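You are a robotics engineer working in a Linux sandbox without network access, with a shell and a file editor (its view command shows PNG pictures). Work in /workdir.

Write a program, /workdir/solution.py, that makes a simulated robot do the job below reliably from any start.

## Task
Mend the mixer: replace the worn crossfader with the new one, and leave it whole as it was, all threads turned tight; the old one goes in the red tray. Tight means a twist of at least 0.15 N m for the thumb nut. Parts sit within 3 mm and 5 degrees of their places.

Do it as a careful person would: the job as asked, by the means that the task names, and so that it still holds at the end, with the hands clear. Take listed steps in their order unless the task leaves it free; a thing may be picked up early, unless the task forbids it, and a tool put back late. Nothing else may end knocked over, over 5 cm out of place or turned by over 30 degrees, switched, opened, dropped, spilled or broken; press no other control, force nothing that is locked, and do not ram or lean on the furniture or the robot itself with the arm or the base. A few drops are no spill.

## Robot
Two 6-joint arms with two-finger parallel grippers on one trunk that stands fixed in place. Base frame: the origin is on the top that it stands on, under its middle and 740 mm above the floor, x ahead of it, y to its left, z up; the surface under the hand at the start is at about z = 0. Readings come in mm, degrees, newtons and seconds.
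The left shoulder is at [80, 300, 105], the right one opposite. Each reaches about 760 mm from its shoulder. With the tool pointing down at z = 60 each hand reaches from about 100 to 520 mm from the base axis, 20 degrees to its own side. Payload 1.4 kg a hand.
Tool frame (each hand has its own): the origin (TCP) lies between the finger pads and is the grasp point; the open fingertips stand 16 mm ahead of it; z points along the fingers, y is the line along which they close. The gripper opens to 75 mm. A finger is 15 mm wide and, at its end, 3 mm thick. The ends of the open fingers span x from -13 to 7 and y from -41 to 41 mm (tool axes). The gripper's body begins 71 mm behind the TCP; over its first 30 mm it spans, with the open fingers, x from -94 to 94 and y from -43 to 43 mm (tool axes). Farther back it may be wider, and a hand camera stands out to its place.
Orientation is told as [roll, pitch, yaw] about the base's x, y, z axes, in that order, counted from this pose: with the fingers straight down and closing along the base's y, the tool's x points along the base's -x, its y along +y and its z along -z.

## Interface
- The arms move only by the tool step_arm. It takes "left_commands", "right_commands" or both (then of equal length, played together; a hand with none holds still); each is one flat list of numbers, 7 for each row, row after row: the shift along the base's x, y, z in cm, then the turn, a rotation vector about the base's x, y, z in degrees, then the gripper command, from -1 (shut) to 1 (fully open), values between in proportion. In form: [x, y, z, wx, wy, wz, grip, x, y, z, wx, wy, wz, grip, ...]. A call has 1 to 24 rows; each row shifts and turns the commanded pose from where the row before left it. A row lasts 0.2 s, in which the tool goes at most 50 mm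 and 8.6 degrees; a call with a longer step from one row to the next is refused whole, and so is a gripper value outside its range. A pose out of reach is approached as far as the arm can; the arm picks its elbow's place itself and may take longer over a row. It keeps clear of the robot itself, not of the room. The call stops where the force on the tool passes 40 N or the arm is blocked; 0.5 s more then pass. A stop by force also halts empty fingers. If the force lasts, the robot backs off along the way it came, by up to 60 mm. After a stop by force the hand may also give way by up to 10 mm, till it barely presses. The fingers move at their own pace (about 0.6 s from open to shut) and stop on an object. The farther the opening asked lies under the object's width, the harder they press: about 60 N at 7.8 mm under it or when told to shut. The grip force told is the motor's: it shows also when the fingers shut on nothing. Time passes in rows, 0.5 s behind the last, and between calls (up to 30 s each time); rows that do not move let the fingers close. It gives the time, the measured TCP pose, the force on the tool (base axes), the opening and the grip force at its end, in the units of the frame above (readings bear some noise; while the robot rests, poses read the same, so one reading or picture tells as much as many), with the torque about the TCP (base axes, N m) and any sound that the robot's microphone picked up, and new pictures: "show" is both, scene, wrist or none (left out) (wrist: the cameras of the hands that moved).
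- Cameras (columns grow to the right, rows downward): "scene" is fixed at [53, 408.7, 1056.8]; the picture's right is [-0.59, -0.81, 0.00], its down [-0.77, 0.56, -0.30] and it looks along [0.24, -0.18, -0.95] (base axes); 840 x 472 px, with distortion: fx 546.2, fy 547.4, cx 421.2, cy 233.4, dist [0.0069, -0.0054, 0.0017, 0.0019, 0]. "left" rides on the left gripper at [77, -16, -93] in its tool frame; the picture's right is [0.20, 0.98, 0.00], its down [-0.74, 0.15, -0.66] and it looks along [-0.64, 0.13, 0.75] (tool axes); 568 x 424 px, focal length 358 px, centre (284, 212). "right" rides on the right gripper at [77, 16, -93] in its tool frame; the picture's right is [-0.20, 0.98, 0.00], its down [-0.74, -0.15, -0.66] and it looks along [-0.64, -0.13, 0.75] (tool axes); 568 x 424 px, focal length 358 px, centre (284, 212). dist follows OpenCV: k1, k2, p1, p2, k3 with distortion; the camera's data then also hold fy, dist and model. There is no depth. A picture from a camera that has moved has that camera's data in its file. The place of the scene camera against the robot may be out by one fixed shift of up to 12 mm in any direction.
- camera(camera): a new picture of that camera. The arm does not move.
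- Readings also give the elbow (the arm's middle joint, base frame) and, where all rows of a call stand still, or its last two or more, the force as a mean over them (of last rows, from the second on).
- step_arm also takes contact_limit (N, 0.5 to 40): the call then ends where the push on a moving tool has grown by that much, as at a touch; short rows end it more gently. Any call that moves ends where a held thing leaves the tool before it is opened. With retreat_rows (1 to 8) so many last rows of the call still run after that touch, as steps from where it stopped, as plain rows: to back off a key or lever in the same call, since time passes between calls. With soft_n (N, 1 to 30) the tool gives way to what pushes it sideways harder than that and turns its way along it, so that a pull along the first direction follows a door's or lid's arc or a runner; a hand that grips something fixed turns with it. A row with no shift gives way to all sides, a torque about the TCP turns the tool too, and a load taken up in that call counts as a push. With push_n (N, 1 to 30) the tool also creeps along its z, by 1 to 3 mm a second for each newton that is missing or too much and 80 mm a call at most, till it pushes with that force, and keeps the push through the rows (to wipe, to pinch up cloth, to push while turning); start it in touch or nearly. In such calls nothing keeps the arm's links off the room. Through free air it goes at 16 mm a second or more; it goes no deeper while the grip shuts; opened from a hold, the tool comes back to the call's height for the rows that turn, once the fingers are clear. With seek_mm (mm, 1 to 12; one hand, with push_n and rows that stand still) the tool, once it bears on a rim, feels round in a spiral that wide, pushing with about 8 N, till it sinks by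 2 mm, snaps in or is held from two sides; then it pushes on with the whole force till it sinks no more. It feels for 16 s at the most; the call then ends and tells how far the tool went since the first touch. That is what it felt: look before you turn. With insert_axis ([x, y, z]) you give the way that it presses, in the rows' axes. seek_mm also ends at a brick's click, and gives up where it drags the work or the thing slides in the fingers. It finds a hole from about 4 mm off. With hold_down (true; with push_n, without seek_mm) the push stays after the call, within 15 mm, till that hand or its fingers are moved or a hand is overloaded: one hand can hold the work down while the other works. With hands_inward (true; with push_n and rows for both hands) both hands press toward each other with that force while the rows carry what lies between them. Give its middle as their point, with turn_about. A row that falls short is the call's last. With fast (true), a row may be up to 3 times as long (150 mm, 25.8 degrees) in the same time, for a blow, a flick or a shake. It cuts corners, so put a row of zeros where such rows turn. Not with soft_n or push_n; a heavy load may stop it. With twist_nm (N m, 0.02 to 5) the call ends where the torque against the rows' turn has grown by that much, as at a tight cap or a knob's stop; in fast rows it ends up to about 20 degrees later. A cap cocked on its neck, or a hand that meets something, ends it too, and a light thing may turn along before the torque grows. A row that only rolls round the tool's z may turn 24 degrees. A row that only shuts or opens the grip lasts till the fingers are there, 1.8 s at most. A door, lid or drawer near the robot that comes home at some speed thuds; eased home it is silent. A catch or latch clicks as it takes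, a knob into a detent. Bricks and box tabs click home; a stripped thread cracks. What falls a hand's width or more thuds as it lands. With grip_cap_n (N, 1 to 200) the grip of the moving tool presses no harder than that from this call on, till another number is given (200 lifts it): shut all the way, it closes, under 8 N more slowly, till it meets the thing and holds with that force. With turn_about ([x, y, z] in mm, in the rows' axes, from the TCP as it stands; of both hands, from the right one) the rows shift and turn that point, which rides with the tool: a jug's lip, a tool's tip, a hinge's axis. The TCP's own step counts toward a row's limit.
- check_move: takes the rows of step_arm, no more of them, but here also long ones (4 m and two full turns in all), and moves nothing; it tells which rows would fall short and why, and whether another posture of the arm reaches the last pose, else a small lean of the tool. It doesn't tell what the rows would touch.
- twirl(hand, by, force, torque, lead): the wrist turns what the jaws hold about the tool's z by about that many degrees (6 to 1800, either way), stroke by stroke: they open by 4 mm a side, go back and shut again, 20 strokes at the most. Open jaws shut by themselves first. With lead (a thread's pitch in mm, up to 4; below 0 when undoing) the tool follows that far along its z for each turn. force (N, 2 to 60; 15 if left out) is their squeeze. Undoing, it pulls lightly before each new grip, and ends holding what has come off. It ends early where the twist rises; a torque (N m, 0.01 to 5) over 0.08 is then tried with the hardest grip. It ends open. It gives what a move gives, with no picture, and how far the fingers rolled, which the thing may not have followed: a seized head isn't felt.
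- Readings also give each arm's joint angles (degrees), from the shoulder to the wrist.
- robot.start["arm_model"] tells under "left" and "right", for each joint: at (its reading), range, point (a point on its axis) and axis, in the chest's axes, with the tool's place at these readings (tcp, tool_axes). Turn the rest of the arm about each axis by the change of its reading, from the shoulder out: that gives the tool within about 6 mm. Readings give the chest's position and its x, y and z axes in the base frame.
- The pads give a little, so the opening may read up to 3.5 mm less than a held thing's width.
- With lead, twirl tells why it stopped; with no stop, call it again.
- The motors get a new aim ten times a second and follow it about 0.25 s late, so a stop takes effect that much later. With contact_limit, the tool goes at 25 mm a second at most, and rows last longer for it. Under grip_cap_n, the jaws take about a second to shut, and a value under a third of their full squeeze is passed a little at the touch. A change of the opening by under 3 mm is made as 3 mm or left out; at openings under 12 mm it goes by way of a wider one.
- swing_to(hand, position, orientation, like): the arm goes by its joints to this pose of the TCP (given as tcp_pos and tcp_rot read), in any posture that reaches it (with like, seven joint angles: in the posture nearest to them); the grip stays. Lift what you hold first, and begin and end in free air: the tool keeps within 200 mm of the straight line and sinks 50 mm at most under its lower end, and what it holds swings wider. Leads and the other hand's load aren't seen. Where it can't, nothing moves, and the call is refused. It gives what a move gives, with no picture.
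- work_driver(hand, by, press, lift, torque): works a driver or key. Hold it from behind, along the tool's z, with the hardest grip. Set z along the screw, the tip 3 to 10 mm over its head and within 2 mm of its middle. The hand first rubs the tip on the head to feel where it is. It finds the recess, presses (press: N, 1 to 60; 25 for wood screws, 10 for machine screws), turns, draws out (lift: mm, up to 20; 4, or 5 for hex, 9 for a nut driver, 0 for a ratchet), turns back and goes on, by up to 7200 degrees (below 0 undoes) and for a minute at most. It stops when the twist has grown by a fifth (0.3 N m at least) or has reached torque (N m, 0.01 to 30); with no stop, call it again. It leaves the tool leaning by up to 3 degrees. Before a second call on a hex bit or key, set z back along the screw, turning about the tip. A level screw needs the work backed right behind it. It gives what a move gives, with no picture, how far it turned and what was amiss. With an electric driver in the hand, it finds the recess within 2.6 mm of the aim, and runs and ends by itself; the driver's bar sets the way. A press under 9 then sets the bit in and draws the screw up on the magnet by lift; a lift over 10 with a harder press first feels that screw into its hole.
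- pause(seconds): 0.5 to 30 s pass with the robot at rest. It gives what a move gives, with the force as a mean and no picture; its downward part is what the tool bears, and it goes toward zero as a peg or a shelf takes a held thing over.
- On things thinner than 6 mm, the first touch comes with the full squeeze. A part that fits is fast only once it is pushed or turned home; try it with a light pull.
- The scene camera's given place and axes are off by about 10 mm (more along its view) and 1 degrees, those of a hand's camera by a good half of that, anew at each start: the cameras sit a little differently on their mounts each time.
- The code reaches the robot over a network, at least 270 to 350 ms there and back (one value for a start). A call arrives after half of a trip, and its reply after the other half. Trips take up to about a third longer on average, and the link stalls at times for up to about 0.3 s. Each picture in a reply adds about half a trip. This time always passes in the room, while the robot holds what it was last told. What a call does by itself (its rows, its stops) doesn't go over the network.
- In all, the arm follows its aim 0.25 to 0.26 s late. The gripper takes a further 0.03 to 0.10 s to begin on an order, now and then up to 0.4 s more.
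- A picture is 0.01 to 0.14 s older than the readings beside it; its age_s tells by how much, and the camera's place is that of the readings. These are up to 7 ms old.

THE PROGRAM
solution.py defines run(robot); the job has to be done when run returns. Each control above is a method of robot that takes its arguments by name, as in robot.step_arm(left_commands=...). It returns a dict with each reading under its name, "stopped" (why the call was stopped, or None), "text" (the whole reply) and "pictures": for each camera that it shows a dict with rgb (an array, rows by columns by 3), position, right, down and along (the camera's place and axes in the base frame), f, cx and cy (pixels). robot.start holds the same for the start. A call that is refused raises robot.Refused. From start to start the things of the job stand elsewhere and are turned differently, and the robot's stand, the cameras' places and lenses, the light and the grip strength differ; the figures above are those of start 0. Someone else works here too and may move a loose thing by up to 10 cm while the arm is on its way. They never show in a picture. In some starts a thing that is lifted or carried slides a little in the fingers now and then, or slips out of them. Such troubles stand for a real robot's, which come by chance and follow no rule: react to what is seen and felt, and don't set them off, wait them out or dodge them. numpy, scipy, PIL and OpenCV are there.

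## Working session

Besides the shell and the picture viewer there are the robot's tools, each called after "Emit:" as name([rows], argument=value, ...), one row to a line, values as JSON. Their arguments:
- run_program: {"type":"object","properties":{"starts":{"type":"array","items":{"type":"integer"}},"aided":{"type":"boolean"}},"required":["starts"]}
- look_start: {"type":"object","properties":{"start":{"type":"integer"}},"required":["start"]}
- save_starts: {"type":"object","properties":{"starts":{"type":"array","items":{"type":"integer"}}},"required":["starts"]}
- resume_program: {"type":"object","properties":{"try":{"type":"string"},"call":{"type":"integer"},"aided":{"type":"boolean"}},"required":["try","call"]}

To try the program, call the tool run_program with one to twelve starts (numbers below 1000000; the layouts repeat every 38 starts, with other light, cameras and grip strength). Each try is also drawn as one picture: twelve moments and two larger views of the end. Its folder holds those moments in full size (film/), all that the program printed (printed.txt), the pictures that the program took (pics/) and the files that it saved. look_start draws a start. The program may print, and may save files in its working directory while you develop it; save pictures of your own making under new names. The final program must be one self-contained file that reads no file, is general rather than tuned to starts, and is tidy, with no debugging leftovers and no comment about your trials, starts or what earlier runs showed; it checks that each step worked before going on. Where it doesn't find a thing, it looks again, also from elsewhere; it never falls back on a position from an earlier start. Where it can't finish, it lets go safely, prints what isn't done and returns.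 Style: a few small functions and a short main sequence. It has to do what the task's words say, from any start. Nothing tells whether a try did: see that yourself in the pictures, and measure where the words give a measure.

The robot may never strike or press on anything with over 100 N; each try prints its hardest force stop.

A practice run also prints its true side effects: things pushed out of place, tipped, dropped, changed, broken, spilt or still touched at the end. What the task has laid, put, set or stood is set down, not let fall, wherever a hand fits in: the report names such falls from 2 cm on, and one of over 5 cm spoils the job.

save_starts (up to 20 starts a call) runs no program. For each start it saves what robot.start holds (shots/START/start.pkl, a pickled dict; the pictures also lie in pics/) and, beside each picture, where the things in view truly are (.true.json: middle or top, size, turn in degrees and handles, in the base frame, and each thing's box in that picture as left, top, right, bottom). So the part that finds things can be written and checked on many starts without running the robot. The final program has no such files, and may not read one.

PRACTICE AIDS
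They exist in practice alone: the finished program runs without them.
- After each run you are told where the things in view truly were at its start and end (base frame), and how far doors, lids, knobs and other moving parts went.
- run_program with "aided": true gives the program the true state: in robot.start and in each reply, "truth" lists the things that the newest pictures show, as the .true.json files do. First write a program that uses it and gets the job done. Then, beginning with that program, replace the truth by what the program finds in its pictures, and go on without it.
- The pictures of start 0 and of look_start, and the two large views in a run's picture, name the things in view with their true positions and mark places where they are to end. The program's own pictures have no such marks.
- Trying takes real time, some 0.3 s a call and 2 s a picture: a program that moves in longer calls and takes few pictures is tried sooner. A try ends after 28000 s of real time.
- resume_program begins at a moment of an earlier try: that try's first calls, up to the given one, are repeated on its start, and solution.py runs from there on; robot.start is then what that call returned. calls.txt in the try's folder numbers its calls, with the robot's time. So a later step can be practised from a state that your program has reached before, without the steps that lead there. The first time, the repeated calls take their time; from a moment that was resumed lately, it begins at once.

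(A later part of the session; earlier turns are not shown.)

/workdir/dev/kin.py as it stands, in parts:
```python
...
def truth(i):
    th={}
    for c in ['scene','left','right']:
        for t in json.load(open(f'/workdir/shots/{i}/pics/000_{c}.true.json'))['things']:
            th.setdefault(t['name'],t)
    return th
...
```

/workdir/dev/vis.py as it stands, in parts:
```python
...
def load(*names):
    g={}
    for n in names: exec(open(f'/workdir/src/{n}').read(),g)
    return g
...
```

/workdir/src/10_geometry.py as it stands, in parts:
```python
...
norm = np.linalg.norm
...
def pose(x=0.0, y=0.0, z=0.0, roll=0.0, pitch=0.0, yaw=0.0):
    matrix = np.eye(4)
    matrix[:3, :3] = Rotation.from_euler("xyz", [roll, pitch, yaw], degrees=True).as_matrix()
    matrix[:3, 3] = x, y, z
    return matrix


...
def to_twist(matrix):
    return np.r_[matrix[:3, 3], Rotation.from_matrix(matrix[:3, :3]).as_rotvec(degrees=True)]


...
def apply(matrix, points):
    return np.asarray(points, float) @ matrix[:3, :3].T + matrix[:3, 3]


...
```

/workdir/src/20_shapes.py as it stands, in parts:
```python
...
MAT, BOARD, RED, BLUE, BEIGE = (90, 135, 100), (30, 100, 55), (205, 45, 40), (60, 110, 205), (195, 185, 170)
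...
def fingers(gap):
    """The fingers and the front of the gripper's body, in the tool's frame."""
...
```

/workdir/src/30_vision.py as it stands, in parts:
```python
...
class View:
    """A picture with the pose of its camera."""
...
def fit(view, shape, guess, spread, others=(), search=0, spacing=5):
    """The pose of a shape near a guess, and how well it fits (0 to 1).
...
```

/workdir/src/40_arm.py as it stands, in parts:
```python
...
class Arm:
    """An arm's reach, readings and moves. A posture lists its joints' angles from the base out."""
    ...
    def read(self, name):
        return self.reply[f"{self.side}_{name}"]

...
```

```bash
cd /workdir; cat dev/arm0.py dev/x0.py dev/e9.py dev/e10.py dev/e11.py dev/e12.py dev/e13.py; cat tmp/mo.py tmp/sh.py; ls runs/018_start0; ls runs
```

```text
MOUNTS={'left':1,'right':-1}
def mount(side):
    s=MOUNTS[side]
    al=np.array([-.643,.133*s,.754]); al/=np.linalg.norm(al); ri=np.array([.2025*s,.979,0]); ri-=al*(ri@al); ri/=np.linalg.norm(ri)
    T=np.eye(4); T[:3,:3]=np.array([ri,np.cross(al,ri),al]).T; T[:3,3]=[77.4,-16.2*s,-93.]; return T
import pickle
LOG=[]
class Arm:
    def __init__(self, robot, side):
        self.robot, self.side, self.reply, self.grip = robot, side, robot.start, 1.0
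        model = pickle.load(open('/workdir/shots/0/start.pkl','rb'))['arm_model'][side] if 'arm_model' not in robot.start else robot.start["arm_model"][side]
        self.used = [k for k, axis in enumerate(model["axis"]) if any(axis)]
        self.points = np.array(model["point"])[self.used] + robot.start["chest position"]
        self.axes = np.array(model["axis"])[self.used]
        self.axes /= norm(self.axes, axis=1, keepdims=True)
        self.rest = np.array(model["at"])[self.used]
        self.limits = np.array(model["range"])[self.used].T
        self.home = np.eye(4)
        self.home[:3, :3] = Rotation.from_matrix(np.transpose(model["tool_axes"])).as_matrix()
        self.home[:3, 3] = np.add(model["tcp"], robot.start["chest position"])
    def read(self, name): return self.reply[f"{self.side}_{name}"]
    @property
    def tool(self): return pose(*self.read("tcp_pos"), *self.read("tcp_rot")) @ DOWN
    @property
    def joints(self): return np.array(self.read("joint angles"))[self.used]
    def forward(self, joints):
        moved, points, axes = np.eye(4), [], []
        for point, axis, angle in zip(self.points, self.axes, joints - self.rest):
            points.append(apply(moved, point)); axes.append(moved[:3, :3] @ axis)
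            turn = to_pose(np.r_[0, 0, 0, axis * angle])
            turn[:3, 3] = point - turn[:3, :3] @ point
            moved = moved @ turn
        tool = moved @ self.home
        return tool, np.c_[np.radians(np.cross(axes, tool[:3, 3] - points)), axes].T
    def solve(self,target,q=None):
        q=self.joints if q is None else q
        for _ in range(60):
            T,J=self.forward(q); e=step_between(T,target)
            if norm(e)<.05: break
            W=np.array([1,1,1,4,4,4.]); A=J*W[:,None]
            q=np.clip(q+np.clip(np.linalg.solve(A.T@A+.02*np.eye(6),A.T@(e*W)),-25,25),*self.limits)
        return q,norm(e)
    def play(self,steps,tag='',quiet=False,**kw):
        while len(steps)>24: self.play(steps[:24],quiet=True); steps=steps[24:]
        rows=[[*(np.array(s[:3])/10),*s[3:6],self.grip] for s in steps]
        self.reply=L=self.robot.step_arm(**{self.side+'_commands':[float(v) for r in rows for v in r]},**kw)
        self.note(tag,quiet,steps,kw); return L
    def note(self,tag,quiet=False,steps=None,kw=None):
        L=self.reply;k=self.side
        extra=[l for l in L['text'].split('\n') if not l.startswith(('left_','right_','time','chest','pictures')) and 'joints allow' not in l]
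        if not quiet: print(len(LOG),tag,L[k+'_tcp_pos'],L[k+'_tcp_rot'],'F',L[k+'_ft_force'],'T',L[k+'_torque'],'gap',L[k+'_finger_gap'],L[k+'_grasp_force'],*extra)
        LOG.append((tag,steps,kw,L))
    def by(self,step,mm=30,deg=7,n=1,extra=(),**kw):
        step=np.r_[step,np.zeros(6-len(step))]
        n=int(max(n,np.ceil(norm(step[:3])/mm),np.ceil(norm(step[3:])/deg)))
        return self.play([step/n]*n+list(extra),**kw)
    def to(self,T,**kw): return self.by(step_between(self.tool,T),**kw)
    def travel(self,T,**kw):
        q0=self.joints; q1,e=self.solve(T); assert e<1,(e,q1)
        n=int(max(2,np.ceil(abs(q1-q0).sum()/7)))
        while True:
            path=[self.forward(q0+(q1-q0)*t)[0] for t in np.linspace(0,1,n+1)]
            st=[step_between(a,b) for a,b in zip(path,path[1:])]
            if max(norm(s[:3])/40 for s in st)<1 and max(norm(s[3:])/8 for s in st)<1: break
            n+=2
        while len(st)>24: self.play(st[:24],quiet=True); st=st[24:]
        return self.play(st,**kw)
    def wiggle(self,amp,n,hold=1):
        J=self.forward(self.joints)[1]; d=J@np.array(amp)
        lv=np.r_[0,np.repeat([(-1)**k*(1-k/n) for k in range(n)],hold),0]
        return [d*v for v in np.diff(lv)]
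def save(): pickle.dump(LOG,open('log.pkl','wb'))
WIG=([.5,.5,-.5,1,1,1],8,1)
class X:
    def __init__(s,robot,side='left'):
        s.robot=robot; s.a=Arm(robot,side); s.side=side; s.cal=pose(); s.S=None
    def view(s):
        a=s.a
        return View(a.reply['pictures'][s.side],a.tool@inv(s.cal)@mount(s.side))
    def hand(s): return [(fingers(s.a.read('finger_gap'))+PALM,s.a.tool)]
    def calib(s):
        v=View(s.a.reply['pictures'][s.side],mount(s.side))
        s.cal,q=max((fit(v,fingers(75),pose(*d),np.array([5,5,5,.3,.3,.3]),search=30) for d in ((0,0,0),(4,0,-5),(-4,0,5))),key=lambda t:t[1]); print('cal',to_twist(s.cal).round(2),q)
    def look(s,search=40):
        s.M,q=fit(s.view(),s.S,s.M,np.array([15,15,15,4,4,4]),s.hand()+list(getattr(s,'oth',[])),search=search); return q
    def settle(s,T,**kw): s.a.to(T,extra=s.a.wiggle(*WIG),**kw)
    def servo(s,T,n=3,tag='servo'):
        for i in range(n):
            s.settle(s.M@T,show='wrist',quiet=True,tag=tag); q=s.look()
            e=to_twist(inv(T)@inv(s.M)@s.a.tool); print(len(LOG)-1,tag,'q',round(q,2),e.round(1))
            if norm(e[:3])<.8 and norm(e[3:])<.5: break
    def shut(s,g=-1,**kw): s.a.grip=g; s.a.by([0,0,0],**kw)
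    def truth(s,*names):
        for t in s.a.reply.get('truth',[]):
            if t['name'] in names: print('   truth',t['name'],t['centre'],t['yaw'],t['tilt'],t['foot_top_z'])
def gap(mm): return mm/37.5-1
def mixer(caps,nuts):
    s=plate(P)+case(P)
    for k in caps: s+=cap(P,BLACK).at(pose(k*36,-38,63)) if k else cap(P,RED).at(pose(0,-107,63,yaw=90))
    for k in nuts: s+=nut(P).at(pose(k*85,-122,61))
    return s
def both(x,shape,H,search=30):
    a=x.a; v=x.view()
    x.M,q=fit(v,x.S,x.M,np.array([15,15,15,4,4,4]),x.hand()+[(shape,a.tool@H)],search=search)
    T,q2=fit(v,shape,a.tool@H,np.array([2,2,2,2,2,2]),x.hand()+[(x.S,x.M)],search=8)
    return inv(a.tool)@T,q,q2
def align(x,shape,H,seat,n=4,tag='align',tol=.35):
    a=x.a; H0=H
    for i in range(n):
        x.settle(x.M@seat@inv(H),show='wrist',quiet=True,tag=tag)
        H,q,q2=both(x,shape,H0)
        e=to_twist(inv(seat)@inv(x.M)@a.tool@H); print(len(LOG)-1,tag,'q',round(q,2),round(q2,2),e.round(1),'H',to_twist(inv(H0)@H).round(1))
        if norm(e[:2])<tol and norm(e[3:])<.6: break
    return H
def where(x,shape,H,seat):
    H,q,q2=both(x,shape,H); print('    at',to_twist(inv(seat)@inv(x.M)@x.a.tool@H).round(1),round(q,2),round(q2,2))
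def rel(x,name):
    T={t['name']:t for t in x.a.reply['truth']}; m=T['scratch mixer']
    for t in x.a.reply['truth']:
        if t['name']==name: print('    true',name,apply(inv(pose(*m['centre'][:2],0,yaw=m['yaw'])),t['centre']).round(1),t['yaw']-m['yaw'],t['tilt'])
def run(robot):
    x=X(robot); a=x.a
    x.cal=to_pose(np.array([-1.6,-3.12,-6.22,-0.31,-0.03,-0.21]))
    x.M=pose(331,72,-2,yaw=-136)@to_pose([5,-5,-6,-2,-1,-.3]); a.grip=-1
    x.S=deck(); F=fader(BEIGE); seat=pose(0,-107,35)
    H=inv(pose(0,0,25,yaw=180)@DOWN)
    for off in ((0,2),(2,0),(0,1.2),(0,0)):
        print('offset',off)
        align(x,F,H,seat@pose(*off,16))
        a.by([0,0,-20],mm=2,contact_limit=5,tag='touch',show='wrist'); where(x,F,H,seat); rel(x,'worn crossfader')
        if off!=(0,0): a.by([0,0,18],quiet=True)
    a.by([0,0,0],n=8,push_n=20,tag='push',show='wrist'); where(x,F,H,seat); rel(x,'worn crossfader')
    x.shut(gap(38),tag='open'); a.by([0,0,60],tag='left',show='wrist'); rel(x,'worn crossfader')
    save()
def run(robot):
    x=X(robot); a=x.a
    x.cal=to_pose(np.array([-1.6,-3.12,-6.22,-0.31,-0.03,-0.21]))
    MM=pose(331,72,-2,yaw=-136)@to_pose([5,-5,-6,-2,-1,-.3]); a.grip=gap(35)
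    PL=plate2(); x.S=PL; x.M=pose(450,538,-58,yaw=33)@pose(0,75,0)
    G=pose(-94.3,-66,80,yaw=90)@DOWN
    a.by([0,0,15],quiet=True)
    a.travel(x.M@pose(z=80)@G,quiet=True)
    x.servo(pose(z=30)@G,2); x.servo(G,2)
    x.shut(-1,tag='shut',show='wrist',grip_cap_n=200)
    a.by([0,0,110],tag='up',show='wrist',extra=a.wiggle(*WIG))
    H=inv(G)
    T,q=fit(x.view(),PL,a.tool@H,np.array([2,2,2,2,2,2]),x.hand(),search=8); print('held',q,to_twist(G@inv(a.tool)@T@G).round(2))
    H=inv(a.tool)@T
    x.S=deck()+fader(BEIGE).at(pose(0,-107,35)); x.M=MM
    a.travel(x.M@pose(z=50)@G,quiet=True)
    seat=pose()
    global LOGH
    def al(z,n):
        nonlocal H
        for i in range(n):
            x.settle(x.M@pose(z=z)@inv(H),show='wrist',quiet=True,tag='al')
            v=x.view()
            x.M,q=fit(v,x.S,x.M,np.array([8,8,8,2,2,2]),x.hand()+[(PL,a.tool@H)],search=20)
            T,q2=fit(v,PL.at(inv(G)),a.tool@H@G,np.array([1,1,1,1,1,1]),x.hand()+[(x.S,x.M)],search=0)
            H=inv(a.tool)@T@G@inv(G)@inv(G) if 0 else inv(a.tool)@T@inv(G)
            E=inv(x.M)@a.tool@H
            print(len(LOG)-1,round(q,2),round(q2,2),(apply(E,[(-85,-122,58),(85,-122,58)])-[(-85,-122,58),(85,-122,58)]).round(1).tolist(),to_twist(E)[3:].round(2),'H',to_twist(H@G).round(2))
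            rel(x,'face plate')
    al(40,2); al(23,4)
    a.by([0,0,-12],mm=2,tag='down',show='wrist'); rel(x,'face plate')
    a.by([0,0,-16],mm=2,tag='down',show='wrist'); rel(x,'face plate')
    x.shut(gap(35),tag='open'); a.by([0,0,40],tag='left',show='wrist'); rel(x,'face plate')
    save()
def arc(A,B,ang,n,dz):
    P=[]
    for t in np.linspace(0,1,n+1):
        e=step_between(pose(*A[:3,3])@pose(yaw=ang)@pose(*-A[:3,3])@A,B)
        P.append(stepped(pose(*A[:3,3])@pose(yaw=ang*t)@pose(*-A[:3,3])@A,e*t+np.array([0,0,dz*t,0,0,0])))
    return [step_between(p,q) for p,q in zip(P,P[1:])]
def run(robot):
    x=X(robot); a=x.a
    x.cal=to_pose(np.array([-1.6,-3.12,-6.22,-0.31,-0.03,-0.21]))
    MM=pose(331,72,-2,yaw=-136)@to_pose([5,-5,-6,-2,-1,-.3]); a.grip=gap(40)
    MS=deck()+plate2()
    N=nut2(); x.S=N; x.M=pose(299,472,0,yaw=30)
    G=pose(z=21)@DOWN
    a.by([0,0,10],quiet=True)
    a.travel(x.M@pose(z=90)@G,quiet=True)
    for z in (35,15,0):
        x.settle(x.M@pose(z=z)@G,show='wrist',quiet=True,tag='servo')
        x.M,q=fit(x.view(),N,x.M,np.array([10,10,4,.5,.5,.1]),x.hand(),search=30); print(q,to_twist(inv(G)@inv(x.M)@a.tool).round(1),to_twist(x.M).round(1))
    x.shut(-1,tag='shut',show='wrist',grip_cap_n=20)
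    a.by([0,0,100],tag='up',show='wrist')
    x.S=MS; x.M=MM; seat=pose(-85,-122,61,yaw=175); H=inv(G)
    a.travel(x.M@seat@pose(z=40)@G,quiet=True); print(a.joints)
    for z in (30,19,19,19):
        x.settle(x.M@seat@pose(z=z)@inv(H),show='wrist',quiet=True,tag='align')
        v=x.view()
        x.M,q=fit(v,x.S,x.M,np.array([15,15,15,4,4,4]),x.hand()+[(N,a.tool@H)],search=30)
        T,q2=fit(v,N,a.tool@inv(G),np.array([2,.5,2,.5,2,.1]),x.hand()+[(x.S,x.M)],search=8); H=inv(a.tool)@T
        print(len(LOG)-1,round(q,2),round(q2,2),to_twist(inv(x.M@seat)@T).round(1),'H',to_twist(G@H).round(1)); rel(x,'thumb nut')
    a.by([0,0,-16],mm=2,tag='down',show='wrist'); rel(x,'thumb nut')
    a.by([0,0,0,0,0,-170],deg=8,tag='turn',show='wrist'); rel(x,'thumb nut')
    x.shut(gap(38),tag='open',show='wrist'); rel(x,'thumb nut')
    x.servo(pose(-85,-122,85,yaw=5)@DOWN,2); B=a.tool
    a.by([0,0,0,0,0,170],deg=8,quiet=True)
    x.servo(pose(-85,-122,85,yaw=175)@DOWN,2); A=a.tool
    for i in range(16):
        a.grip=-1; r=a.play([np.zeros(6)]+arc(A,B,-170,21,0),tag='turn',twist_nm=.25,show='wrist' if i%4==3 else None); rel(x,'thumb nut') if i%4==3 else 0
        if r['stopped']: break
        a.grip=gap(38); a.play([np.zeros(6)]+arc(B,A,170,21,0),tag='back',quiet=True)
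    a.by([0,0,0],n=2,show='wrist'); rel(x,'thumb nut')
    save()
def arc(A,B,ang,n,dz):
    P=[]
    for t in np.linspace(0,1,n+1):
        e=step_between(pose(*A[:3,3])@pose(yaw=ang)@pose(*-A[:3,3])@A,B)
        P.append(stepped(pose(*A[:3,3])@pose(yaw=ang*t)@pose(*-A[:3,3])@A,e*t+np.array([0,0,dz*t,0,0,0])))
    return [step_between(p,q) for p,q in zip(P,P[1:])]
def run(robot):
    x=X(robot); a=x.a
    x.cal=to_pose(np.array([-1.6,-3.12,-6.22,-0.31,-0.03,-0.21]))
    x.M=pose(331,72,-2,yaw=-136)@to_pose([5,-5,-6,-2,-1,-.3]); a.grip=gap(38)
    x.S=deck()+plate2()+nut2().at(pose(-85,-122,67))
    a.by([0,0,0],show='wrist'); x.look()
    a.by([0,0,0,0,0,-170],deg=8,quiet=True)
    x.servo(pose(-85,-122,84,yaw=5)@DOWN,2); B=a.tool
    a.by([0,0,0,0,0,170],deg=8,quiet=True)
    x.servo(pose(-85,-122,84,yaw=175)@DOWN,2); A=a.tool
    for i in range(16):
        a.grip=-1; r=a.play([np.zeros(6)]+arc(A,B,-170,21,0),tag='turn',twist_nm=.25,show='wrist' if i%4==3 else 'none'); rel(x,'thumb nut') if i%4==3 else 0
        if r['stopped']: break
        a.grip=gap(38); a.play([np.zeros(6)]+arc(B,A,170,21,0),tag='back',quiet=True)
    a.by([0,0,0],n=2,show='wrist'); rel(x,'thumb nut')
    for i in range(6): a.by([0,0,0,0,0,-5],deg=2,tag='more',show='wrist'); rel(x,'thumb nut')
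    save()
def run(robot):
    x=X(robot); a=x.a
    x.cal=to_pose(np.array([-1.6,-3.12,-6.22,-0.31,-0.03,-0.21]))
    MM=x.M=pose(331,72,-2,yaw=-136)@to_pose([5,-5,-6,-2,-1,-.3]); a.grip=gap(38)
    MS=x.S=deck()+plate2()+nut2().at(pose(-85,-122,61))
    a.by([0,0,0],quiet=True); a.by([0,0,0,0,0,100],deg=8,quiet=True,show='wrist'); x.look()
    x.servo(pose(-85,-122,83,yaw=90)@DOWN,2)
    x.shut(-1,grip_cap_n=200,tag='shut')
    a.by([0,0,0,0,0,-30],deg=2,twist_nm=.35,tag='twist',show='wrist'); rel(x,'thumb nut')
    for i in range(6): a.by([0,0,0,0,0,-4],deg=2,tag='more',show='wrist' if i==5 else 'none')
    rel(x,'thumb nut')
    x.shut(gap(38),quiet=True); x.servo(pose(-85,-122,83,yaw=90)@DOWN,1); x.shut(-1,tag='shut')
    for i in range(8): a.by([0,0,0,0,0,1.5],deg=2,tag='undo',show='wrist' if i==7 else 'none')
    rel(x,'thumb nut')
    a.by([0,0,0,0,0,-30],deg=2,twist_nm=.35,tag='twist',show='wrist'); rel(x,'thumb nut')
    x.shut(gap(40),quiet=True); a.by([0,0,40],quiet=True)
    for name,col,at,seat,G,w in (('black fader cap',BLACK,pose(259,423,0,yaw=-88),pose(-36,-38,63),pose(z=19,yaw=90)@DOWN,40),('red fader cap',RED,pose(300,424,0,yaw=1),pose(0,-107,63,yaw=90),pose(z=19)@DOWN,30)):
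        N=cap2(col); x.S=N; x.M=pose(-3,-2,0)@at; a.grip=gap(w)
        a.travel(x.M@pose(z=100)@G,quiet=True)
        for z in (35,15,0):
            x.settle(x.M@pose(z=z)@G,show='wrist',quiet=True,tag='servo')
            x.M,q=fit(x.view(),N,x.M,np.array([10,10,4,1,1,5]),x.hand(),search=30); print(round(q,2),to_twist(inv(G)@inv(x.M)@a.tool).round(1),to_twist(x.M).round(1))
        x.shut(-1,tag='shut',show='wrist',grip_cap_n=200)
        a.by([0,0,100],tag='up',show='wrist')
        x.S=MS; x.M=MM; H=inv(G)
        a.travel(x.M@seat@pose(z=40)@G,quiet=True); print(a.joints)
        for z in (25,13,13,13):
            x.settle(x.M@seat@pose(z=z)@inv(H),show='wrist',quiet=True,tag='align')
            v=x.view()
            x.M,q=fit(v,x.S,x.M,np.array([15,15,15,4,4,4]),x.hand()+[(N,a.tool@H)],search=30)
            T,q2=fit(v,N,a.tool@inv(G),np.array([2,2,2,2,2,2]),x.hand()+[(x.S,x.M)],search=8); H=inv(a.tool)@T
            print(len(LOG)-1,round(q,2),round(q2,2),to_twist(inv(x.M@seat)@T).round(1),'H',to_twist(G@H).round(1)); rel(x,name)
        a.by([0,0,-16],mm=2,tag='down',show='wrist'); rel(x,name)
        for i in range(6):
            r=a.by([0,0,-6],mm=3,tag='press',show='wrist')
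            if 'heard' in r['text']: break
        rel(x,name)
        a.by([0,0,6*i+6],tag='ease'); x.shut(gap(w),tag='open'); a.by([0,0,40],show='wrist',quiet=True); rel(x,name)
    save()
import sys, cv2, numpy as np
# usage: mo.py out scale cols files...
out=sys.argv[1]; sc=float(sys.argv[2]); cols=int(sys.argv[3]); fs=sys.argv[4:]
ims=[]
for f in fs:
    im=cv2.imread(f); im=cv2.resize(im,(int(568*sc),int(424*sc)),interpolation=cv2.INTER_CUBIC if sc>1 else cv2.INTER_AREA)
    cv2.putText(im,f.split('/')[-1][:-4],(4,14),0,.5,(0,255,255),1); ims.append(im)
while len(ims)%cols: ims.append(ims[0]*0)
cv2.imwrite(out,np.vstack([np.hstack(ims[k:k+cols]) for k in range(0,len(ims),cols)]))
import sys,pickle,cv2,numpy as np
# sh.py run scale cols box idx...
run=sys.argv[1]; sc=float(sys.argv[2]); cols=int(sys.argv[3]); box=eval(sys.argv[4]) or (0,0,568,424)
L=pickle.load(open(run+'/log.pkl','rb')); ims=[]
for k in sys.argv[5:]:
    e=L[int(k)]; P=e[3]['pictures']; p=P.get('left') or P.get('right')
    im=((p['rgb'][box[1]:box[3],box[0]:box[2],::-1]/255.)**.75*255).astype('u1')
    im=cv2.resize(im,None,fx=sc,fy=sc,interpolation=cv2.INTER_CUBIC if sc>1 else cv2.INTER_AREA)
    cv2.putText(im,f'{k} {e[0]}',(4,14),0,.5,(0,255,255),1); ims.append(im)
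while len(ims)%cols: ims.append(ims[0]*0)
cv2.imwrite('tmp/o.png',np.vstack([np.hstack(ims[k:k+cols]) for k in range(0,len(ims),cols)]))
calls.txt
film
film.png
log.pkl
pics
printed.txt
solution.py
002_start1
004_start0
005_start2
006_start13
006_start2
006_start6
007_start2
008_start2
009_start2
010_start2
011_start2
012_start2
013_start2
014_start2
015_start2
016_start2
017_start2
018_start0
018_start1
018_start12
018_start19
018_start21
018_start22
018_start24
018_start25
018_start31
018_start32
018_start37
018_start8
```

```bash
cd /workdir; cat > tmp/s1.py <<'E'
import pickle,sys,cv2,numpy as np
for s in sys.argv[1:]:
    log=pickle.load(open(f'runs/018_start{s}/log.pkl','rb'))
    ims=[]
    for r in log:
        for k,p in r['pictures'].items():
            if k=='scene': continue
            ims.append(cv2.resize(p['rgb'][:,:,::-1],(378,282),interpolation=cv2.INTER_AREA))
    sc=cv2.resize(log[0]['pictures']['scene']['rgb'][:,:,::-1],(378*2,282*2*3//4))
    while len(ims)%4: ims.append(ims[0]*0)
    im=np.vstack([np.hstack(ims[i:i+4]) for i in range(0,len(ims),4)])
    im[-282:,-378*2:]=cv2.resize(log[0]['pictures']['scene']['rgb'][:,:,::-1],(378*2,425))[70:352]
    cv2.imwrite(f'tmp/sv{s}.png',im)
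    print(len(log),[ (t['name']) for t in log[0]['truth']])
E
python3 tmp/s1.py 0 19; python3 -c "
import pickle
log=pickle.load(open('/workdir/runs/018_start0/log.pkl','rb'))
for t in log[0]['truth']: print(t)
print({k:v for k,v in log[0]['pictures']['scene'].items() if k!='rgb'})
"
```

```text
12 ['scratch mixer', 'face plate', 'thumb nut', 'black fader cap', 'thumb nut', 'black fader cap', 'red fader cap', 'worn crossfader', 'scrap tray', 'cable tie tub', 'red tray', 'jack packet', 'contact cleaner tin', 'leaflet']
12 ['scratch mixer', 'face plate', 'new crossfader', 'thumb nut', 'black fader cap', 'thumb nut', 'black fader cap', 'red fader cap', 'worn crossfader', 'scrap tray', 'red tray', 'leaflet', 'cable tie tub']
{'name': 'scratch mixer', 'centre': [370.0, 19.0, 38.0], 'size': [220.0, 300.0, 76.0], 'yaw': -159.0, 'tilt': 0, 'foot_top_z': [0.0, 76.0]}
{'name': 'face plate', 'centre': [343.0, 90.0, 69.0], 'size': [218.0, 147.0, 21.0], 'yaw': -159.0, 'tilt': 0, 'foot_top_z': [58.0, 79.0]}
{'name': 'thumb nut', 'centre': [407.0, 163.0, 69.0], 'size': [24.0, 24.0, 16.0], 'yaw': -159.0, 'tilt': 0, 'foot_top_z': [61.0, 77.0]}
{'name': 'black fader cap', 'centre': [390.0, 68.0, 72.0], 'size': [24.0, 14.0, 18.0], 'yaw': -159.0, 'tilt': 0, 'foot_top_z': [63.0, 81.0]}
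{'name': 'thumb nut', 'centre': [247.0, 104.0, 69.0], 'size': [24.0, 24.0, 16.0], 'yaw': -159.0, 'tilt': 0, 'foot_top_z': [61.0, 77.0]}
{'name': 'black fader cap', 'centre': [323.0, 42.0, 72.0], 'size': [24.0, 14.0, 18.0], 'yaw': -159.0, 'tilt': 0, 'foot_top_z': [63.0, 81.0]}
{'name': 'red fader cap', 'centre': [332.0, 120.0, 72.0], 'size': [14.0, 24.0, 18.0], 'yaw': -159.0, 'tilt': 0, 'foot_top_z': [63.0, 81.0]}
{'name': 'worn crossfader', 'centre': [332.0, 120.0, 54.0], 'size': [84.0, 20.0, 38.0], 'yaw': -159.0, 'tilt': 0, 'foot_top_z': [35.0, 73.0]}
{'name': 'scrap tray', 'top': [396.0, 368.0, 4.0], 'size': [144.0, 104.0], 'yaw': -51.0}
{'name': 'cable tie tub', 'centre': [460.0, -346.0, 56.0], 'size': [64.0, 64.0, 112.0], 'yaw': -135.0, 'tilt': 0, 'foot_top_z': [0.0, 112.0]}
{'name': 'red tray', 'centre': [396.0, 368.0, 13.0], 'size': [150.0, 110.0, 25.0], 'yaw': -51.0, 'tilt': 0, 'foot_top_z': [0.0, 25.0]}
{'name': 'jack packet', 'centre': [368.0, -424.0, 20.0], 'size': [100.0, 60.0, 40.0], 'yaw': -128.0, 'tilt': 0, 'foot_top_z': [0.0, 40.0]}
{'name': 'contact cleaner tin', 'centre': [283.0, -509.0, 70.0], 'size': [48.0, 48.0, 140.0], 'yaw': -135.0, 'tilt': 0, 'foot_top_z': [0.0, 140.0]}
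{'name': 'leaflet', 'centre': [716.0, 250.0, 133.0], 'size': [420.0, 193.0, 265.0], 'yaw': -120.0, 'tilt': 0, 'foot_top_z': [0.0, 265.0]}
{'position': array([  53. ,  408.7, 1056.8]), 'right': array([-0.5873, -0.8094,  0.    ]), 'down': array([-0.7723,  0.5604, -0.2992]), 'along': array([ 0.2422, -0.1757, -0.9542]), 'f': 546.2, 'cx': 421.2, 'cy': 233.4, 'fy': 547.4, 'dist': array([ 0.0069, -0.0054,  0.0017,  0.0019,  0.    ]), 'model': 'radial', 'age_s': 0.082}
```

View /workdir/tmp/sv0.png

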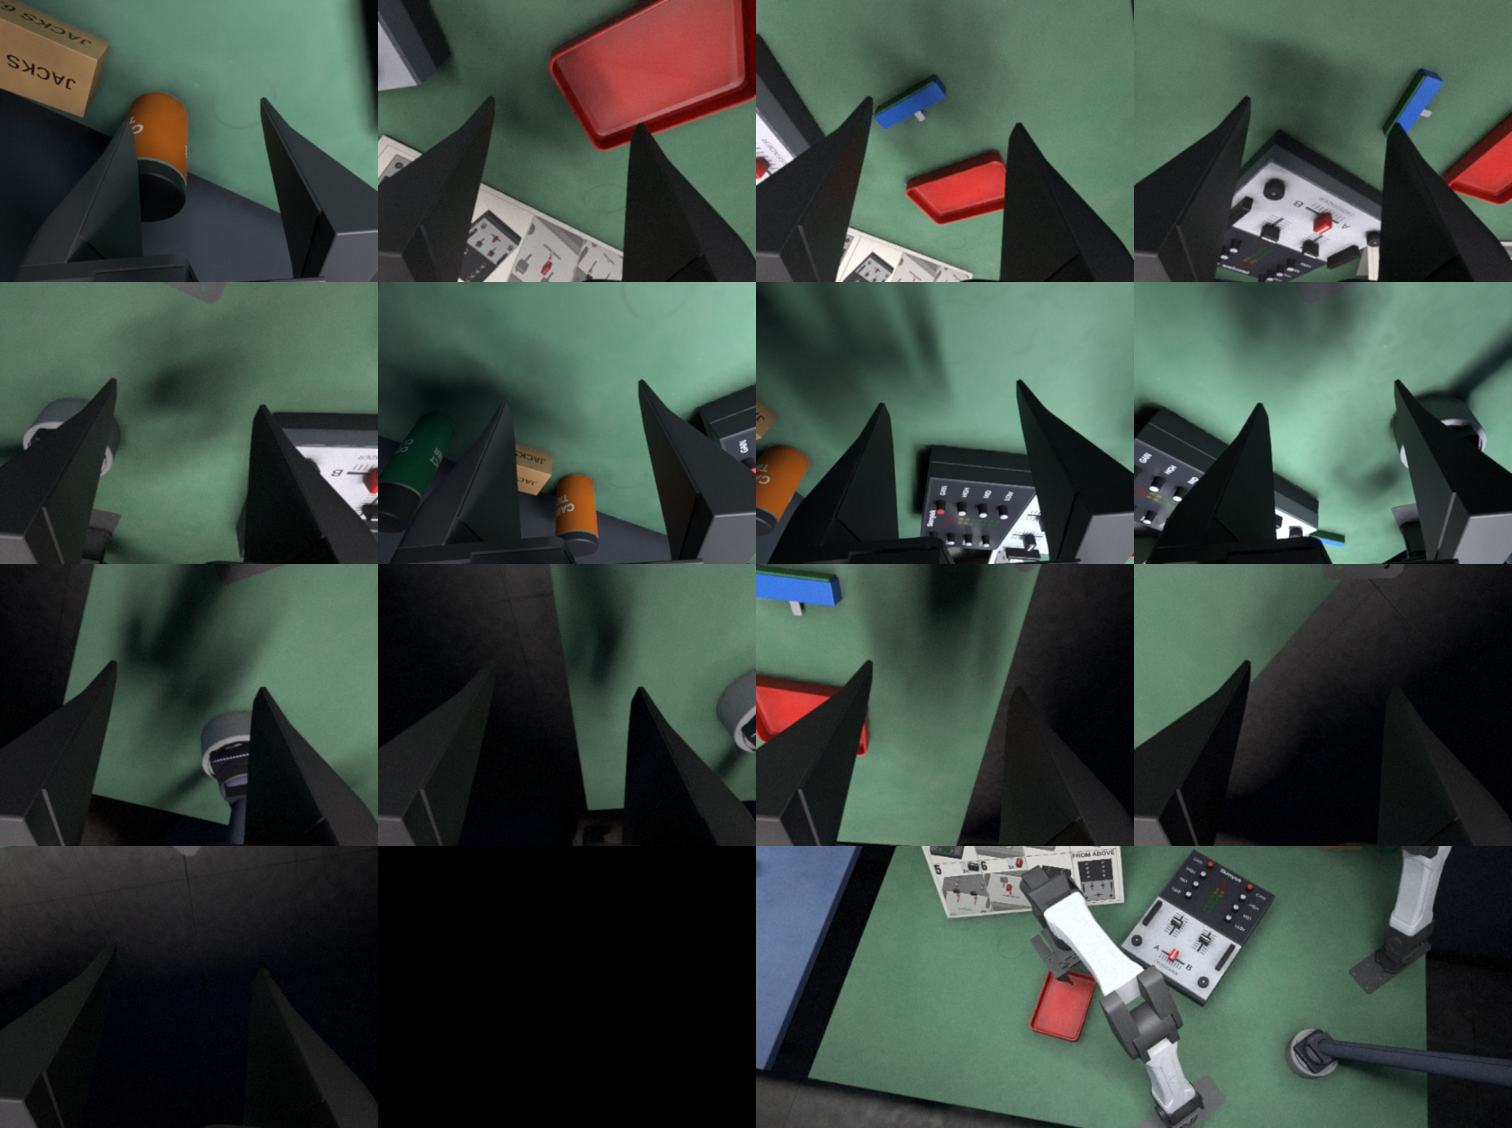

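View /workdir/tmp/sv19.png

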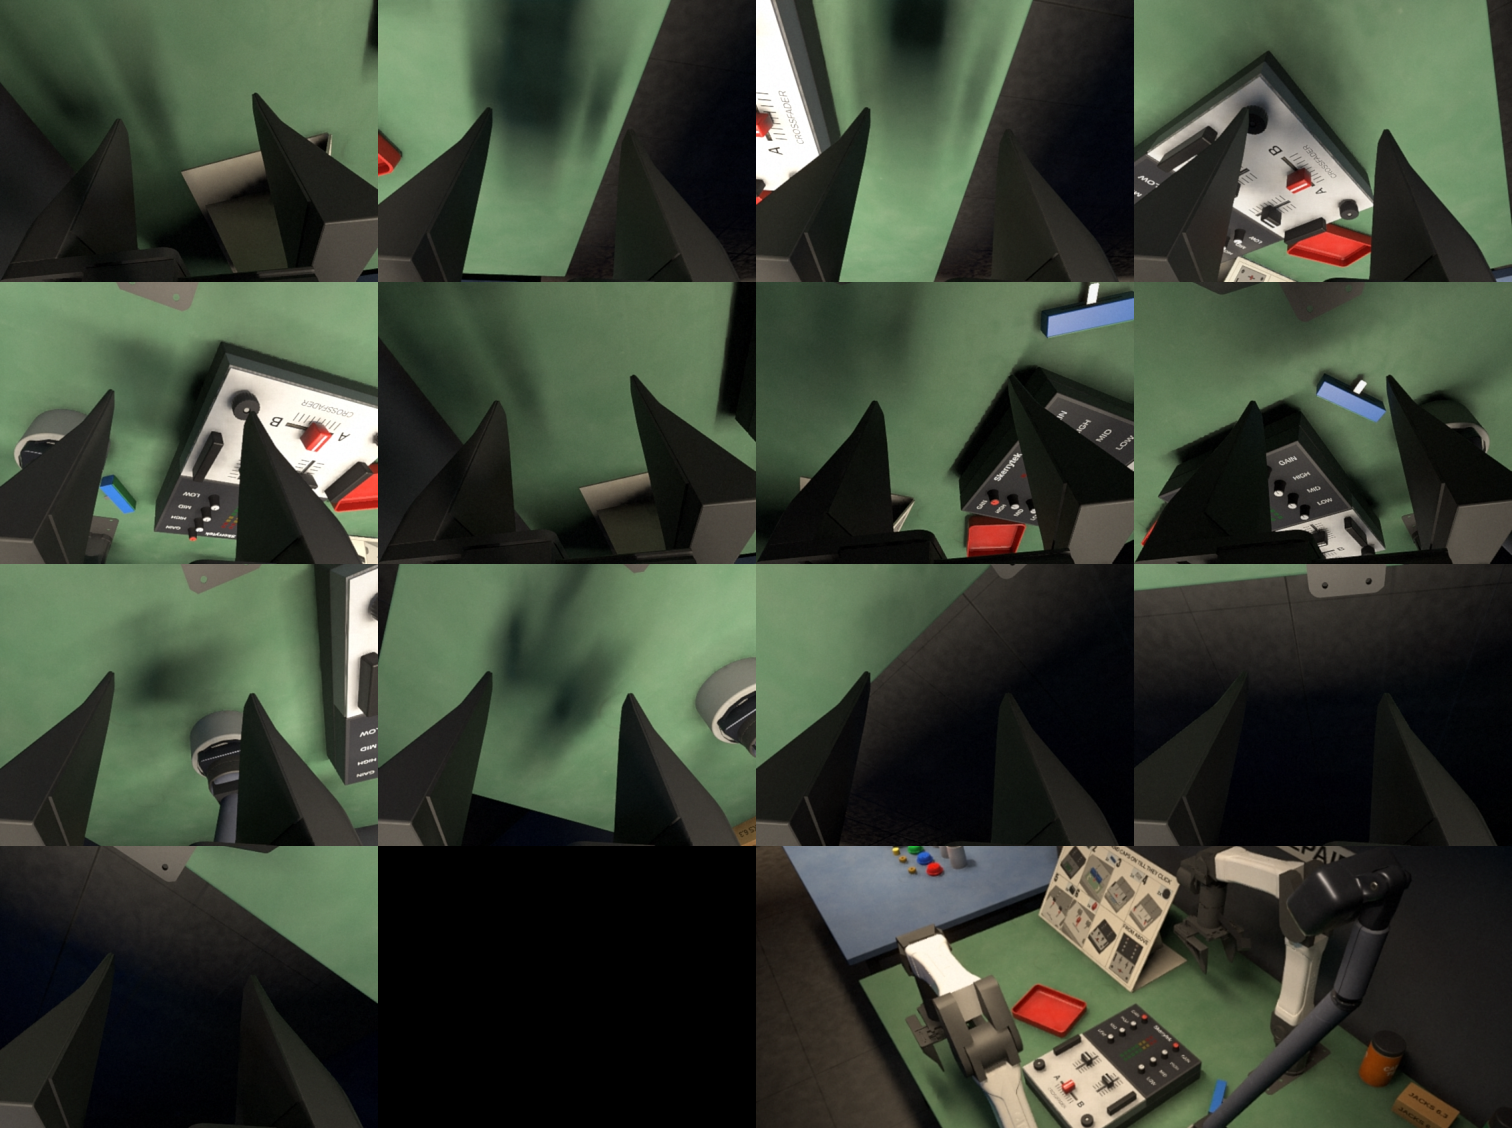

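```bash
cd /workdir; cat > dev/off.py <<'E'
import pickle, glob, os, sys, time
import numpy as np, cv2
G={}
for f in sorted(glob.glob('/workdir/src/*.py')): exec(compile(open(f).read(),f,'exec'),G)
globals().update({k:v for k,v in G.items() if not k.startswith('__')})
np.set_printoptions(suppress=True,linewidth=200,precision=2)
STARTS=[0,1,8,12,19,21,22,24,25,31,32,37]
class Fake:
    def __init__(s,start): s.start=start
def survey_log(s): return pickle.load(open(f'/workdir/runs/018_start{s}/log.pkl','rb'))
def truths(log):
    th={}
    for r in log: th.update({t['name']:t for t in r['truth']})
    return th
E
cat > tmp/c1.py <<'E'
import sys; sys.path.insert(0,'/workdir/dev')
from off import *
for s in STARTS:
    log=survey_log(s)
    for side in ('left','right'):
        a=Arm(Fake(log[0]),side)
        pics=[r['pictures'][side] for r in log if side in r['pictures']][:4]
        out=[]
        def cal(rgb):
            v=View({**pics[0],'rgb':rgb},a.mount)
            return max((fit(v,fingers(75),pose(*d),np.array([5,5,5,.3,.3,.3]),search=30) for d in ((0,0,0),(4,0,-5),(-4,0,5))),key=lambda t:t[1])
        t=time.time()
        c,q=cal(np.mean([p['rgb'] for p in pics],0)); t=time.time()-t
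        single=[cal(p['rgb']) for p in pics]
        print(s,side,to_twist(c),round(q,2),'|',' '.join(f'{norm(c[:3,3]-k[:3,3]):.1f}/{qq:.2f}' for k,qq in single),round(t,1))
E
python3 tmp/c1.py
```

```text
0 left [ 4.88 -1.49 -7.31  0.06 -0.37  0.  ] 0.88 | 0.0/0.82 0.0/0.86 0.2/0.76 0.1/0.68 0.2
0 right [-2.18  2.09  1.1  -0.33  0.13  0.16] 0.79 | 0.4/0.48 0.3/0.53 0.0/0.79 0.1/0.63 0.2
1 left [-2.23 -4.31  8.17 -0.14  0.11  0.23] 0.78 | 0.1/0.70 0.1/0.72 0.0/0.65 0.0/0.77 0.2
1 right [ 0.53 -5.36 -6.73  0.97 -0.25 -0.17] 0.81 | 0.5/0.53 0.4/0.56 0.1/0.74 0.4/0.58 0.2
8 left [-4.57  5.67  4.53 -0.4  -0.31 -0.09] 0.8 | 0.3/0.33 0.1/0.68 0.1/0.76 0.1/0.71 0.2
8 right [-8.67  0.32 10.01 -0.04  0.1   0.17] 0.72 | 0.1/0.49 0.1/0.56 0.0/0.64 0.0/0.68 0.2
12 left [-2.38  2.64  0.64 -0.27  0.01 -0.19] 0.82 | 0.2/0.58 0.2/0.69 0.2/0.78 0.1/0.72 0.2
12 right [-7.03 -0.09  0.97  0.03  0.28 -0.16] 0.82 | 0.4/0.50 0.1/0.63 0.1/0.80 0.1/0.66 0.2
19 left [-4.28 -2.55 -3.27  0.66  0.1  -0.36] 0.79 | 0.2/0.46 6.8/0.42 0.1/0.71 0.2/0.70 0.2
19 right [ 0.5  -1.23  2.72  0.49  0.1  -0.31] 0.77 | 0.1/0.62 0.2/0.72 0.1/0.61 0.1/0.55 0.2
21 left [-5.92  3.87  9.04  0.11  0.28 -0.06] 0.73 | 0.2/0.60 0.1/0.65 0.1/0.72 0.0/0.64 0.2
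21 right [-2.29  5.26  2.1  -0.07 -0.01 -0.05] 0.76 | 0.3/0.45 0.1/0.59 0.1/0.75 0.1/0.59 0.2
22 left [ 2.48 -2.54 -5.6  -0.15 -0.11  0.01] 0.8 | 1.3/0.30 3.4/0.30 0.4/0.51 0.1/0.78 0.2
22 right [-2.35  4.99 -5.38  0.38  0.32 -0.18] 0.81 | 0.1/0.69 0.0/0.77 0.0/0.75 0.0/0.64 0.2
24 left [ 1.15 -5.45 -0.85  0.06  0.11  0.05] 0.83 | 0.1/0.68 0.1/0.61 0.0/0.74 0.0/0.69 0.2
24 right [-0.58 -2.03 -7.17 -0.07 -0.1   0.28] 0.88 | 0.2/0.70 0.1/0.86 0.0/0.87 0.2/0.71 0.2
25 left [ 9.65  1.22 -2.4  -0.18  0.11 -0.01] 0.78 | 1.1/0.34 1.6/0.35 0.2/0.54 0.2/0.81 0.2
25 right [-5.97 -0.84  7.63 -0.39  0.26  0.23] 0.7 | 0.1/0.58 0.1/0.62 0.0/0.65 0.1/0.64 0.2
31 left [ 2.29  5.07 -0.03 -0.49  0.04  0.1 ] 0.85 | 0.2/0.49 0.2/0.50 0.2/0.79 0.1/0.78 0.2
31 right [-3.54 -1.17  2.5   0.05  0.12 -0.06] 0.79 | 0.1/0.52 0.1/0.79 0.3/0.62 0.1/0.59 0.2
32 left [-0.02 -0.19  0.8   0.05 -0.23 -0.13] 0.81 | 0.3/0.51 1.0/0.45 0.2/0.67 0.2/0.75 0.2
32 right [ 3.51  6.07 -1.51 -0.05 -0.07 -0.01] 0.82 | 0.1/0.64 0.0/0.52 0.0/0.68 0.1/0.66 0.2
37 left [-11.96  -2.17   4.89  -0.18   0.13  -0.01] 0.76 | 3.3/0.20 4.6/0.29 0.1/0.55 0.3/0.75 0.2
37 right [-9.24 -3.96  6.21 -0.48  0.09  0.26] 0.71 | 0.3/0.59 0.1/0.65 0.1/0.66 0.1/0.62 0.2
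```

```bash
cd /workdir; cat > tmp/c2.py <<'E'
import sys; sys.path.insert(0,'/workdir/dev')
from off import *
from kin import truth
for i in range(38):
    th=truth(i)
    m=th['scratch mixer']; M=pose(*m['centre'][:2],0,yaw=m['yaw'])
    seat=apply(M,[0,-107,0])[:2]; f=th.get('new crossfader'); t=th.get('red tray')
    d=lambda p:[int(norm(np.array(p[:2])-b)) for b in ((60,300),(60,-300))]
    print(i,'mixer',m['centre'][:2],m['yaw'],'seat',d(seat),'fader',f and (f['centre'][:2],f['yaw'],d(f['centre'])),'tray',t and (t['centre'][:2],d(t['centre'])))
E
python3 tmp/c2.py
```

```text
0 mixer [370.0, 19.0] -159.0 seat [326, 499] fader None tray ([396.0, 368.0], [342, 747])
1 mixer [295.0, 89.0] -139.0 seat [210, 497] fader ([125.0, -33.0], -70.0, [339, 274]) tray ([395.0, 347.0], [338, 728])
2 mixer [330.0, 68.0] -135.0 seat [249, 484] fader ([100.0, 58.0], -4.0, [245, 360]) tray ([402.0, 316.0], [342, 704])
3 mixer [348.0, 110.0] -123.0 seat [238, 508] fader ([262.0, 354.0], 100.0, [209, 684]) tray ([374.0, 460.0], [352, 822])
4 mixer [287.0, 165.0] -146.0 seat [173, 578] fader ([143.0, -74.0], 29.0, [383, 240]) tray ([415.0, 384.0], [364, 770])
5 mixer [310.0, 202.0] -144.0 seat [187, 617] fader ([150.0, 78.0], -45.0, [239, 388]) tray ([549.0, 308.0], [489, 780])
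6 mixer [371.0, 144.0] -125.0 seat [242, 552] fader ([152.0, 56.0], 112.0, [260, 367]) tray ([469.0, 425.0], [427, 832])
7 mixer [354.0, 209.0] -128.0 seat [211, 611] fader None tray ([505.0, 391.0], [454, 821])
8 mixer [378.0, -279.0] -40.0 seat [706, 256] fader ([625.0, -299.0], 101.0, [823, 565]) tray ([161.0, -120.0], [431, 206])
9 mixer [291.0, 126.0] -138.0 seat [185, 530] fader ([149.0, -31.0], 84.0, [342, 283]) tray ([470.0, 304.0], [410, 730])
10 mixer [326.0, 89.0] -136.0 seat [233, 503] fader ([149.0, 12.0], 25.0, [301, 324]) tray ([528.0, 327.0], [468, 782])
11 mixer [322.0, 144.0] -132.0 seat [201, 546] fader ([186.0, -1.0], 95.0, [326, 324]) tray ([526.0, 382.0], [473, 826])
12 mixer [341.0, 231.0] -129.0 seat [197, 630] fader None tray ([518.0, 388.0], [466, 826])
13 mixer [399.0, 97.0] -156.0 seat [313, 576] fader ([172.0, -50.0], 177.0, [367, 273]) tray ([204.0, 406.0], [178, 720])
14 mixer [324.0, 131.0] -128.0 seat [207, 528] fader None tray ([493.0, 319.0], [433, 755])
15 mixer [341.0, 162.0] -145.0 seat [225, 591] fader ([150.0, 31.0], 140.0, [283, 343]) tray ([507.0, 380.0], [454, 813])
16 mixer [374.0, 1.0] -124.0 seat [328, 425] fader ([241.0, 232.0], -155.0, [193, 561]) tray ([403.0, 314.0], [343, 703])
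17 mixer [317.0, 154.0] -133.0 seat [193, 556] fader ([262.0, -56.0], -76.0, [409, 316]) tray ([443.0, 351.0], [386, 755])
18 mixer [375.0, 155.0] -132.0 seat [246, 576] fader ([257.0, -6.0], -52.0, [363, 353]) tray ([408.0, 439.0], [374, 816])
19 mixer [249.0, 42.0] -178.0 seat [239, 485] fader ([74.0, -107.0], -54.0, [407, 193]) tray ([504.0, 48.0], [510, 564])
20 mixer [402.0, 48.0] -129.0 seat [317, 489] fader ([290.0, 352.0], -164.0, [235, 691]) tray ([445.0, 418.0], [402, 814])
21 mixer [308.0, 234.0] -128.0 seat [163, 621] fader ([193.0, 21.0], -165.0, [309, 347]) tray ([617.0, 301.0], [557, 819])
22 mixer [312.0, -217.0] 127.0 seat [564, 368] fader ([136.0, -111.0], -164.0, [417, 203]) tray ([447.0, -440.0], [835, 411])
23 mixer [468.0, 77.0] -143.0 seat [370, 576] fader ([262.0, -43.0], 103.0, [398, 326]) tray ([371.0, 362.0], [317, 731])
24 mixer [408.0, -188.0] -38.0 seat [638, 283] fader ([483.0, -421.0], -36.0, [835, 439]) tray ([243.0, 17.0], [337, 366])
25 mixer [328.0, -227.0] 132.0 seat [572, 376] fader None tray ([451.0, -519.0], [907, 448])
26 mixer [319.0, 99.0] -149.0 seat [231, 531] fader ([79.0, -78.0], -152.0, [378, 222]) tray ([461.0, 357.0], [405, 769])
27 mixer [337.0, 211.0] -129.0 seat [195, 609] fader ([170.0, 83.0], -79.0, [243, 398]) tray ([594.0, 388.0], [541, 870])
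28 mixer [388.0, 47.0] -166.0 seat [336, 542] fader None tray ([328.0, 375.0], [278, 726])
29 mixer [372.0, 72.0] -144.0 seat [286, 521] fader ([196.0, 222.0], 58.0, [156, 539]) tray ([476.0, 364.0], [420, 783])
30 mixer [331.0, 62.0] -128.0 seat [253, 466] fader ([211.0, 313.0], -35.0, [151, 631]) tray ([381.0, 368.0], [328, 741])
31 mixer [240.0, 23.0] 172.0 seat [259, 471] fader ([25.0, -137.0], 107.0, [438, 166]) tray ([482.0, 111.0], [462, 589])
32 mixer [253.0, 168.0] 177.0 seat [200, 608] fader ([122.0, -106.0], -63.0, [410, 203]) tray ([506.0, 53.0], [509, 568])
33 mixer [376.0, 106.0] -144.0 seat [274, 553] fader ([165.0, 27.0], 23.0, [292, 343]) tray ([487.0, 348.0], [429, 776])
34 mixer [329.0, 173.0] -135.0 seat [200, 581] fader ([98.0, 54.0], 30.0, [248, 356]) tray ([591.0, 309.0], [531, 807])
35 mixer [355.0, 240.0] -130.0 seat [213, 644] fader ([375.0, -39.0], 96.0, [462, 409]) tray ([562.0, 407.0], [513, 867])
36 mixer [428.0, 93.0] -133.0 seat [319, 548] fader ([259.0, -40.0], 48.0, [393, 327]) tray ([500.0, 425.0], [457, 848])
37 mixer [368.0, -209.0] 128.0 seat [591, 422] fader ([-9.0, -195.0], -117.0, [499, 125]) tray ([417.0, -571.0], [941, 448])
```

```bash
cd /workdir; cat > tmp/c3.py <<'E'
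import sys; sys.path.insert(0,'/workdir/dev')
from off import *
def tints(rgb):
    soft=cv2.GaussianBlur(rgb,(0,0),1.2)+4
    r,g,b=soft.transpose(2,0,1)
    green=(g>1.15*r)&(g>1.08*b)&(g>50)
    mat=np.median(soft[green],0) if green.mean()>.03 else np.array(MAT)
    r,g,b=(soft/mat*MAT).transpose(2,0,1)
    return np.select([r>1.7*np.maximum(g,b),(b>1.3*g)&(b>1.7*r)&(b>70),(g>1.25*r)&(g>1.13*b)&(g<2.4*r)&(g>35),g>105,g<60],[1,2,3,4,5],0),mat
PAL=np.array([(128,128,128),(0,0,255),(255,80,0),(60,160,60),(255,255,255),(0,0,0)],'u1')
rows=[]
for s in map(int,sys.argv[1:]):
    log=survey_log(s)
    pics=[p for r in log for k,p in r['pictures'].items()]
    pics=[pics[k] for k in (0,1,4,5,7,8)]
    a=[];b=[]
    for p in pics:
        l,m=tints(p['rgb'].astype('f4')); print(s,m)
        a.append(cv2.resize(p['rgb'][:,:,::-1],(284,212))); b.append(cv2.resize(PAL[l],(284,212),interpolation=cv2.INTER_NEAREST))
    rows+=[np.hstack(a),np.hstack(b)]
cv2.imwrite('tmp/o.png',np.vstack(rows))
E
python3 tmp/c3.py 8 22 37
```

```text
8 [ 96.12 125.07  97.27]
8 [ 80.78 109.24  86.42]
8 [125.37 153.48 116.46]
8 [119.87 147.15 112.  ]
8 [ 87.37 114.91  91.87]
8 [ 86.25 114.52  91.09]
22 [103.74 137.22 105.08]
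22 [ 90.23 115.21  88.05]
22 [153.21 203.74 166.48]
22 [149.24 195.51 161.32]
22 [107.33 133.72 103.68]
22 [ 84.55 105.11  81.92]
37 [ 99.84 128.55 102.19]
37 [ 84.22 110.2   85.92]
37 [161.15 205.38 170.98]
37 [138.21 176.25 146.33]
37 [ 96.72 123.92  97.11]
37 [ 88.06 111.94  88.42]
```

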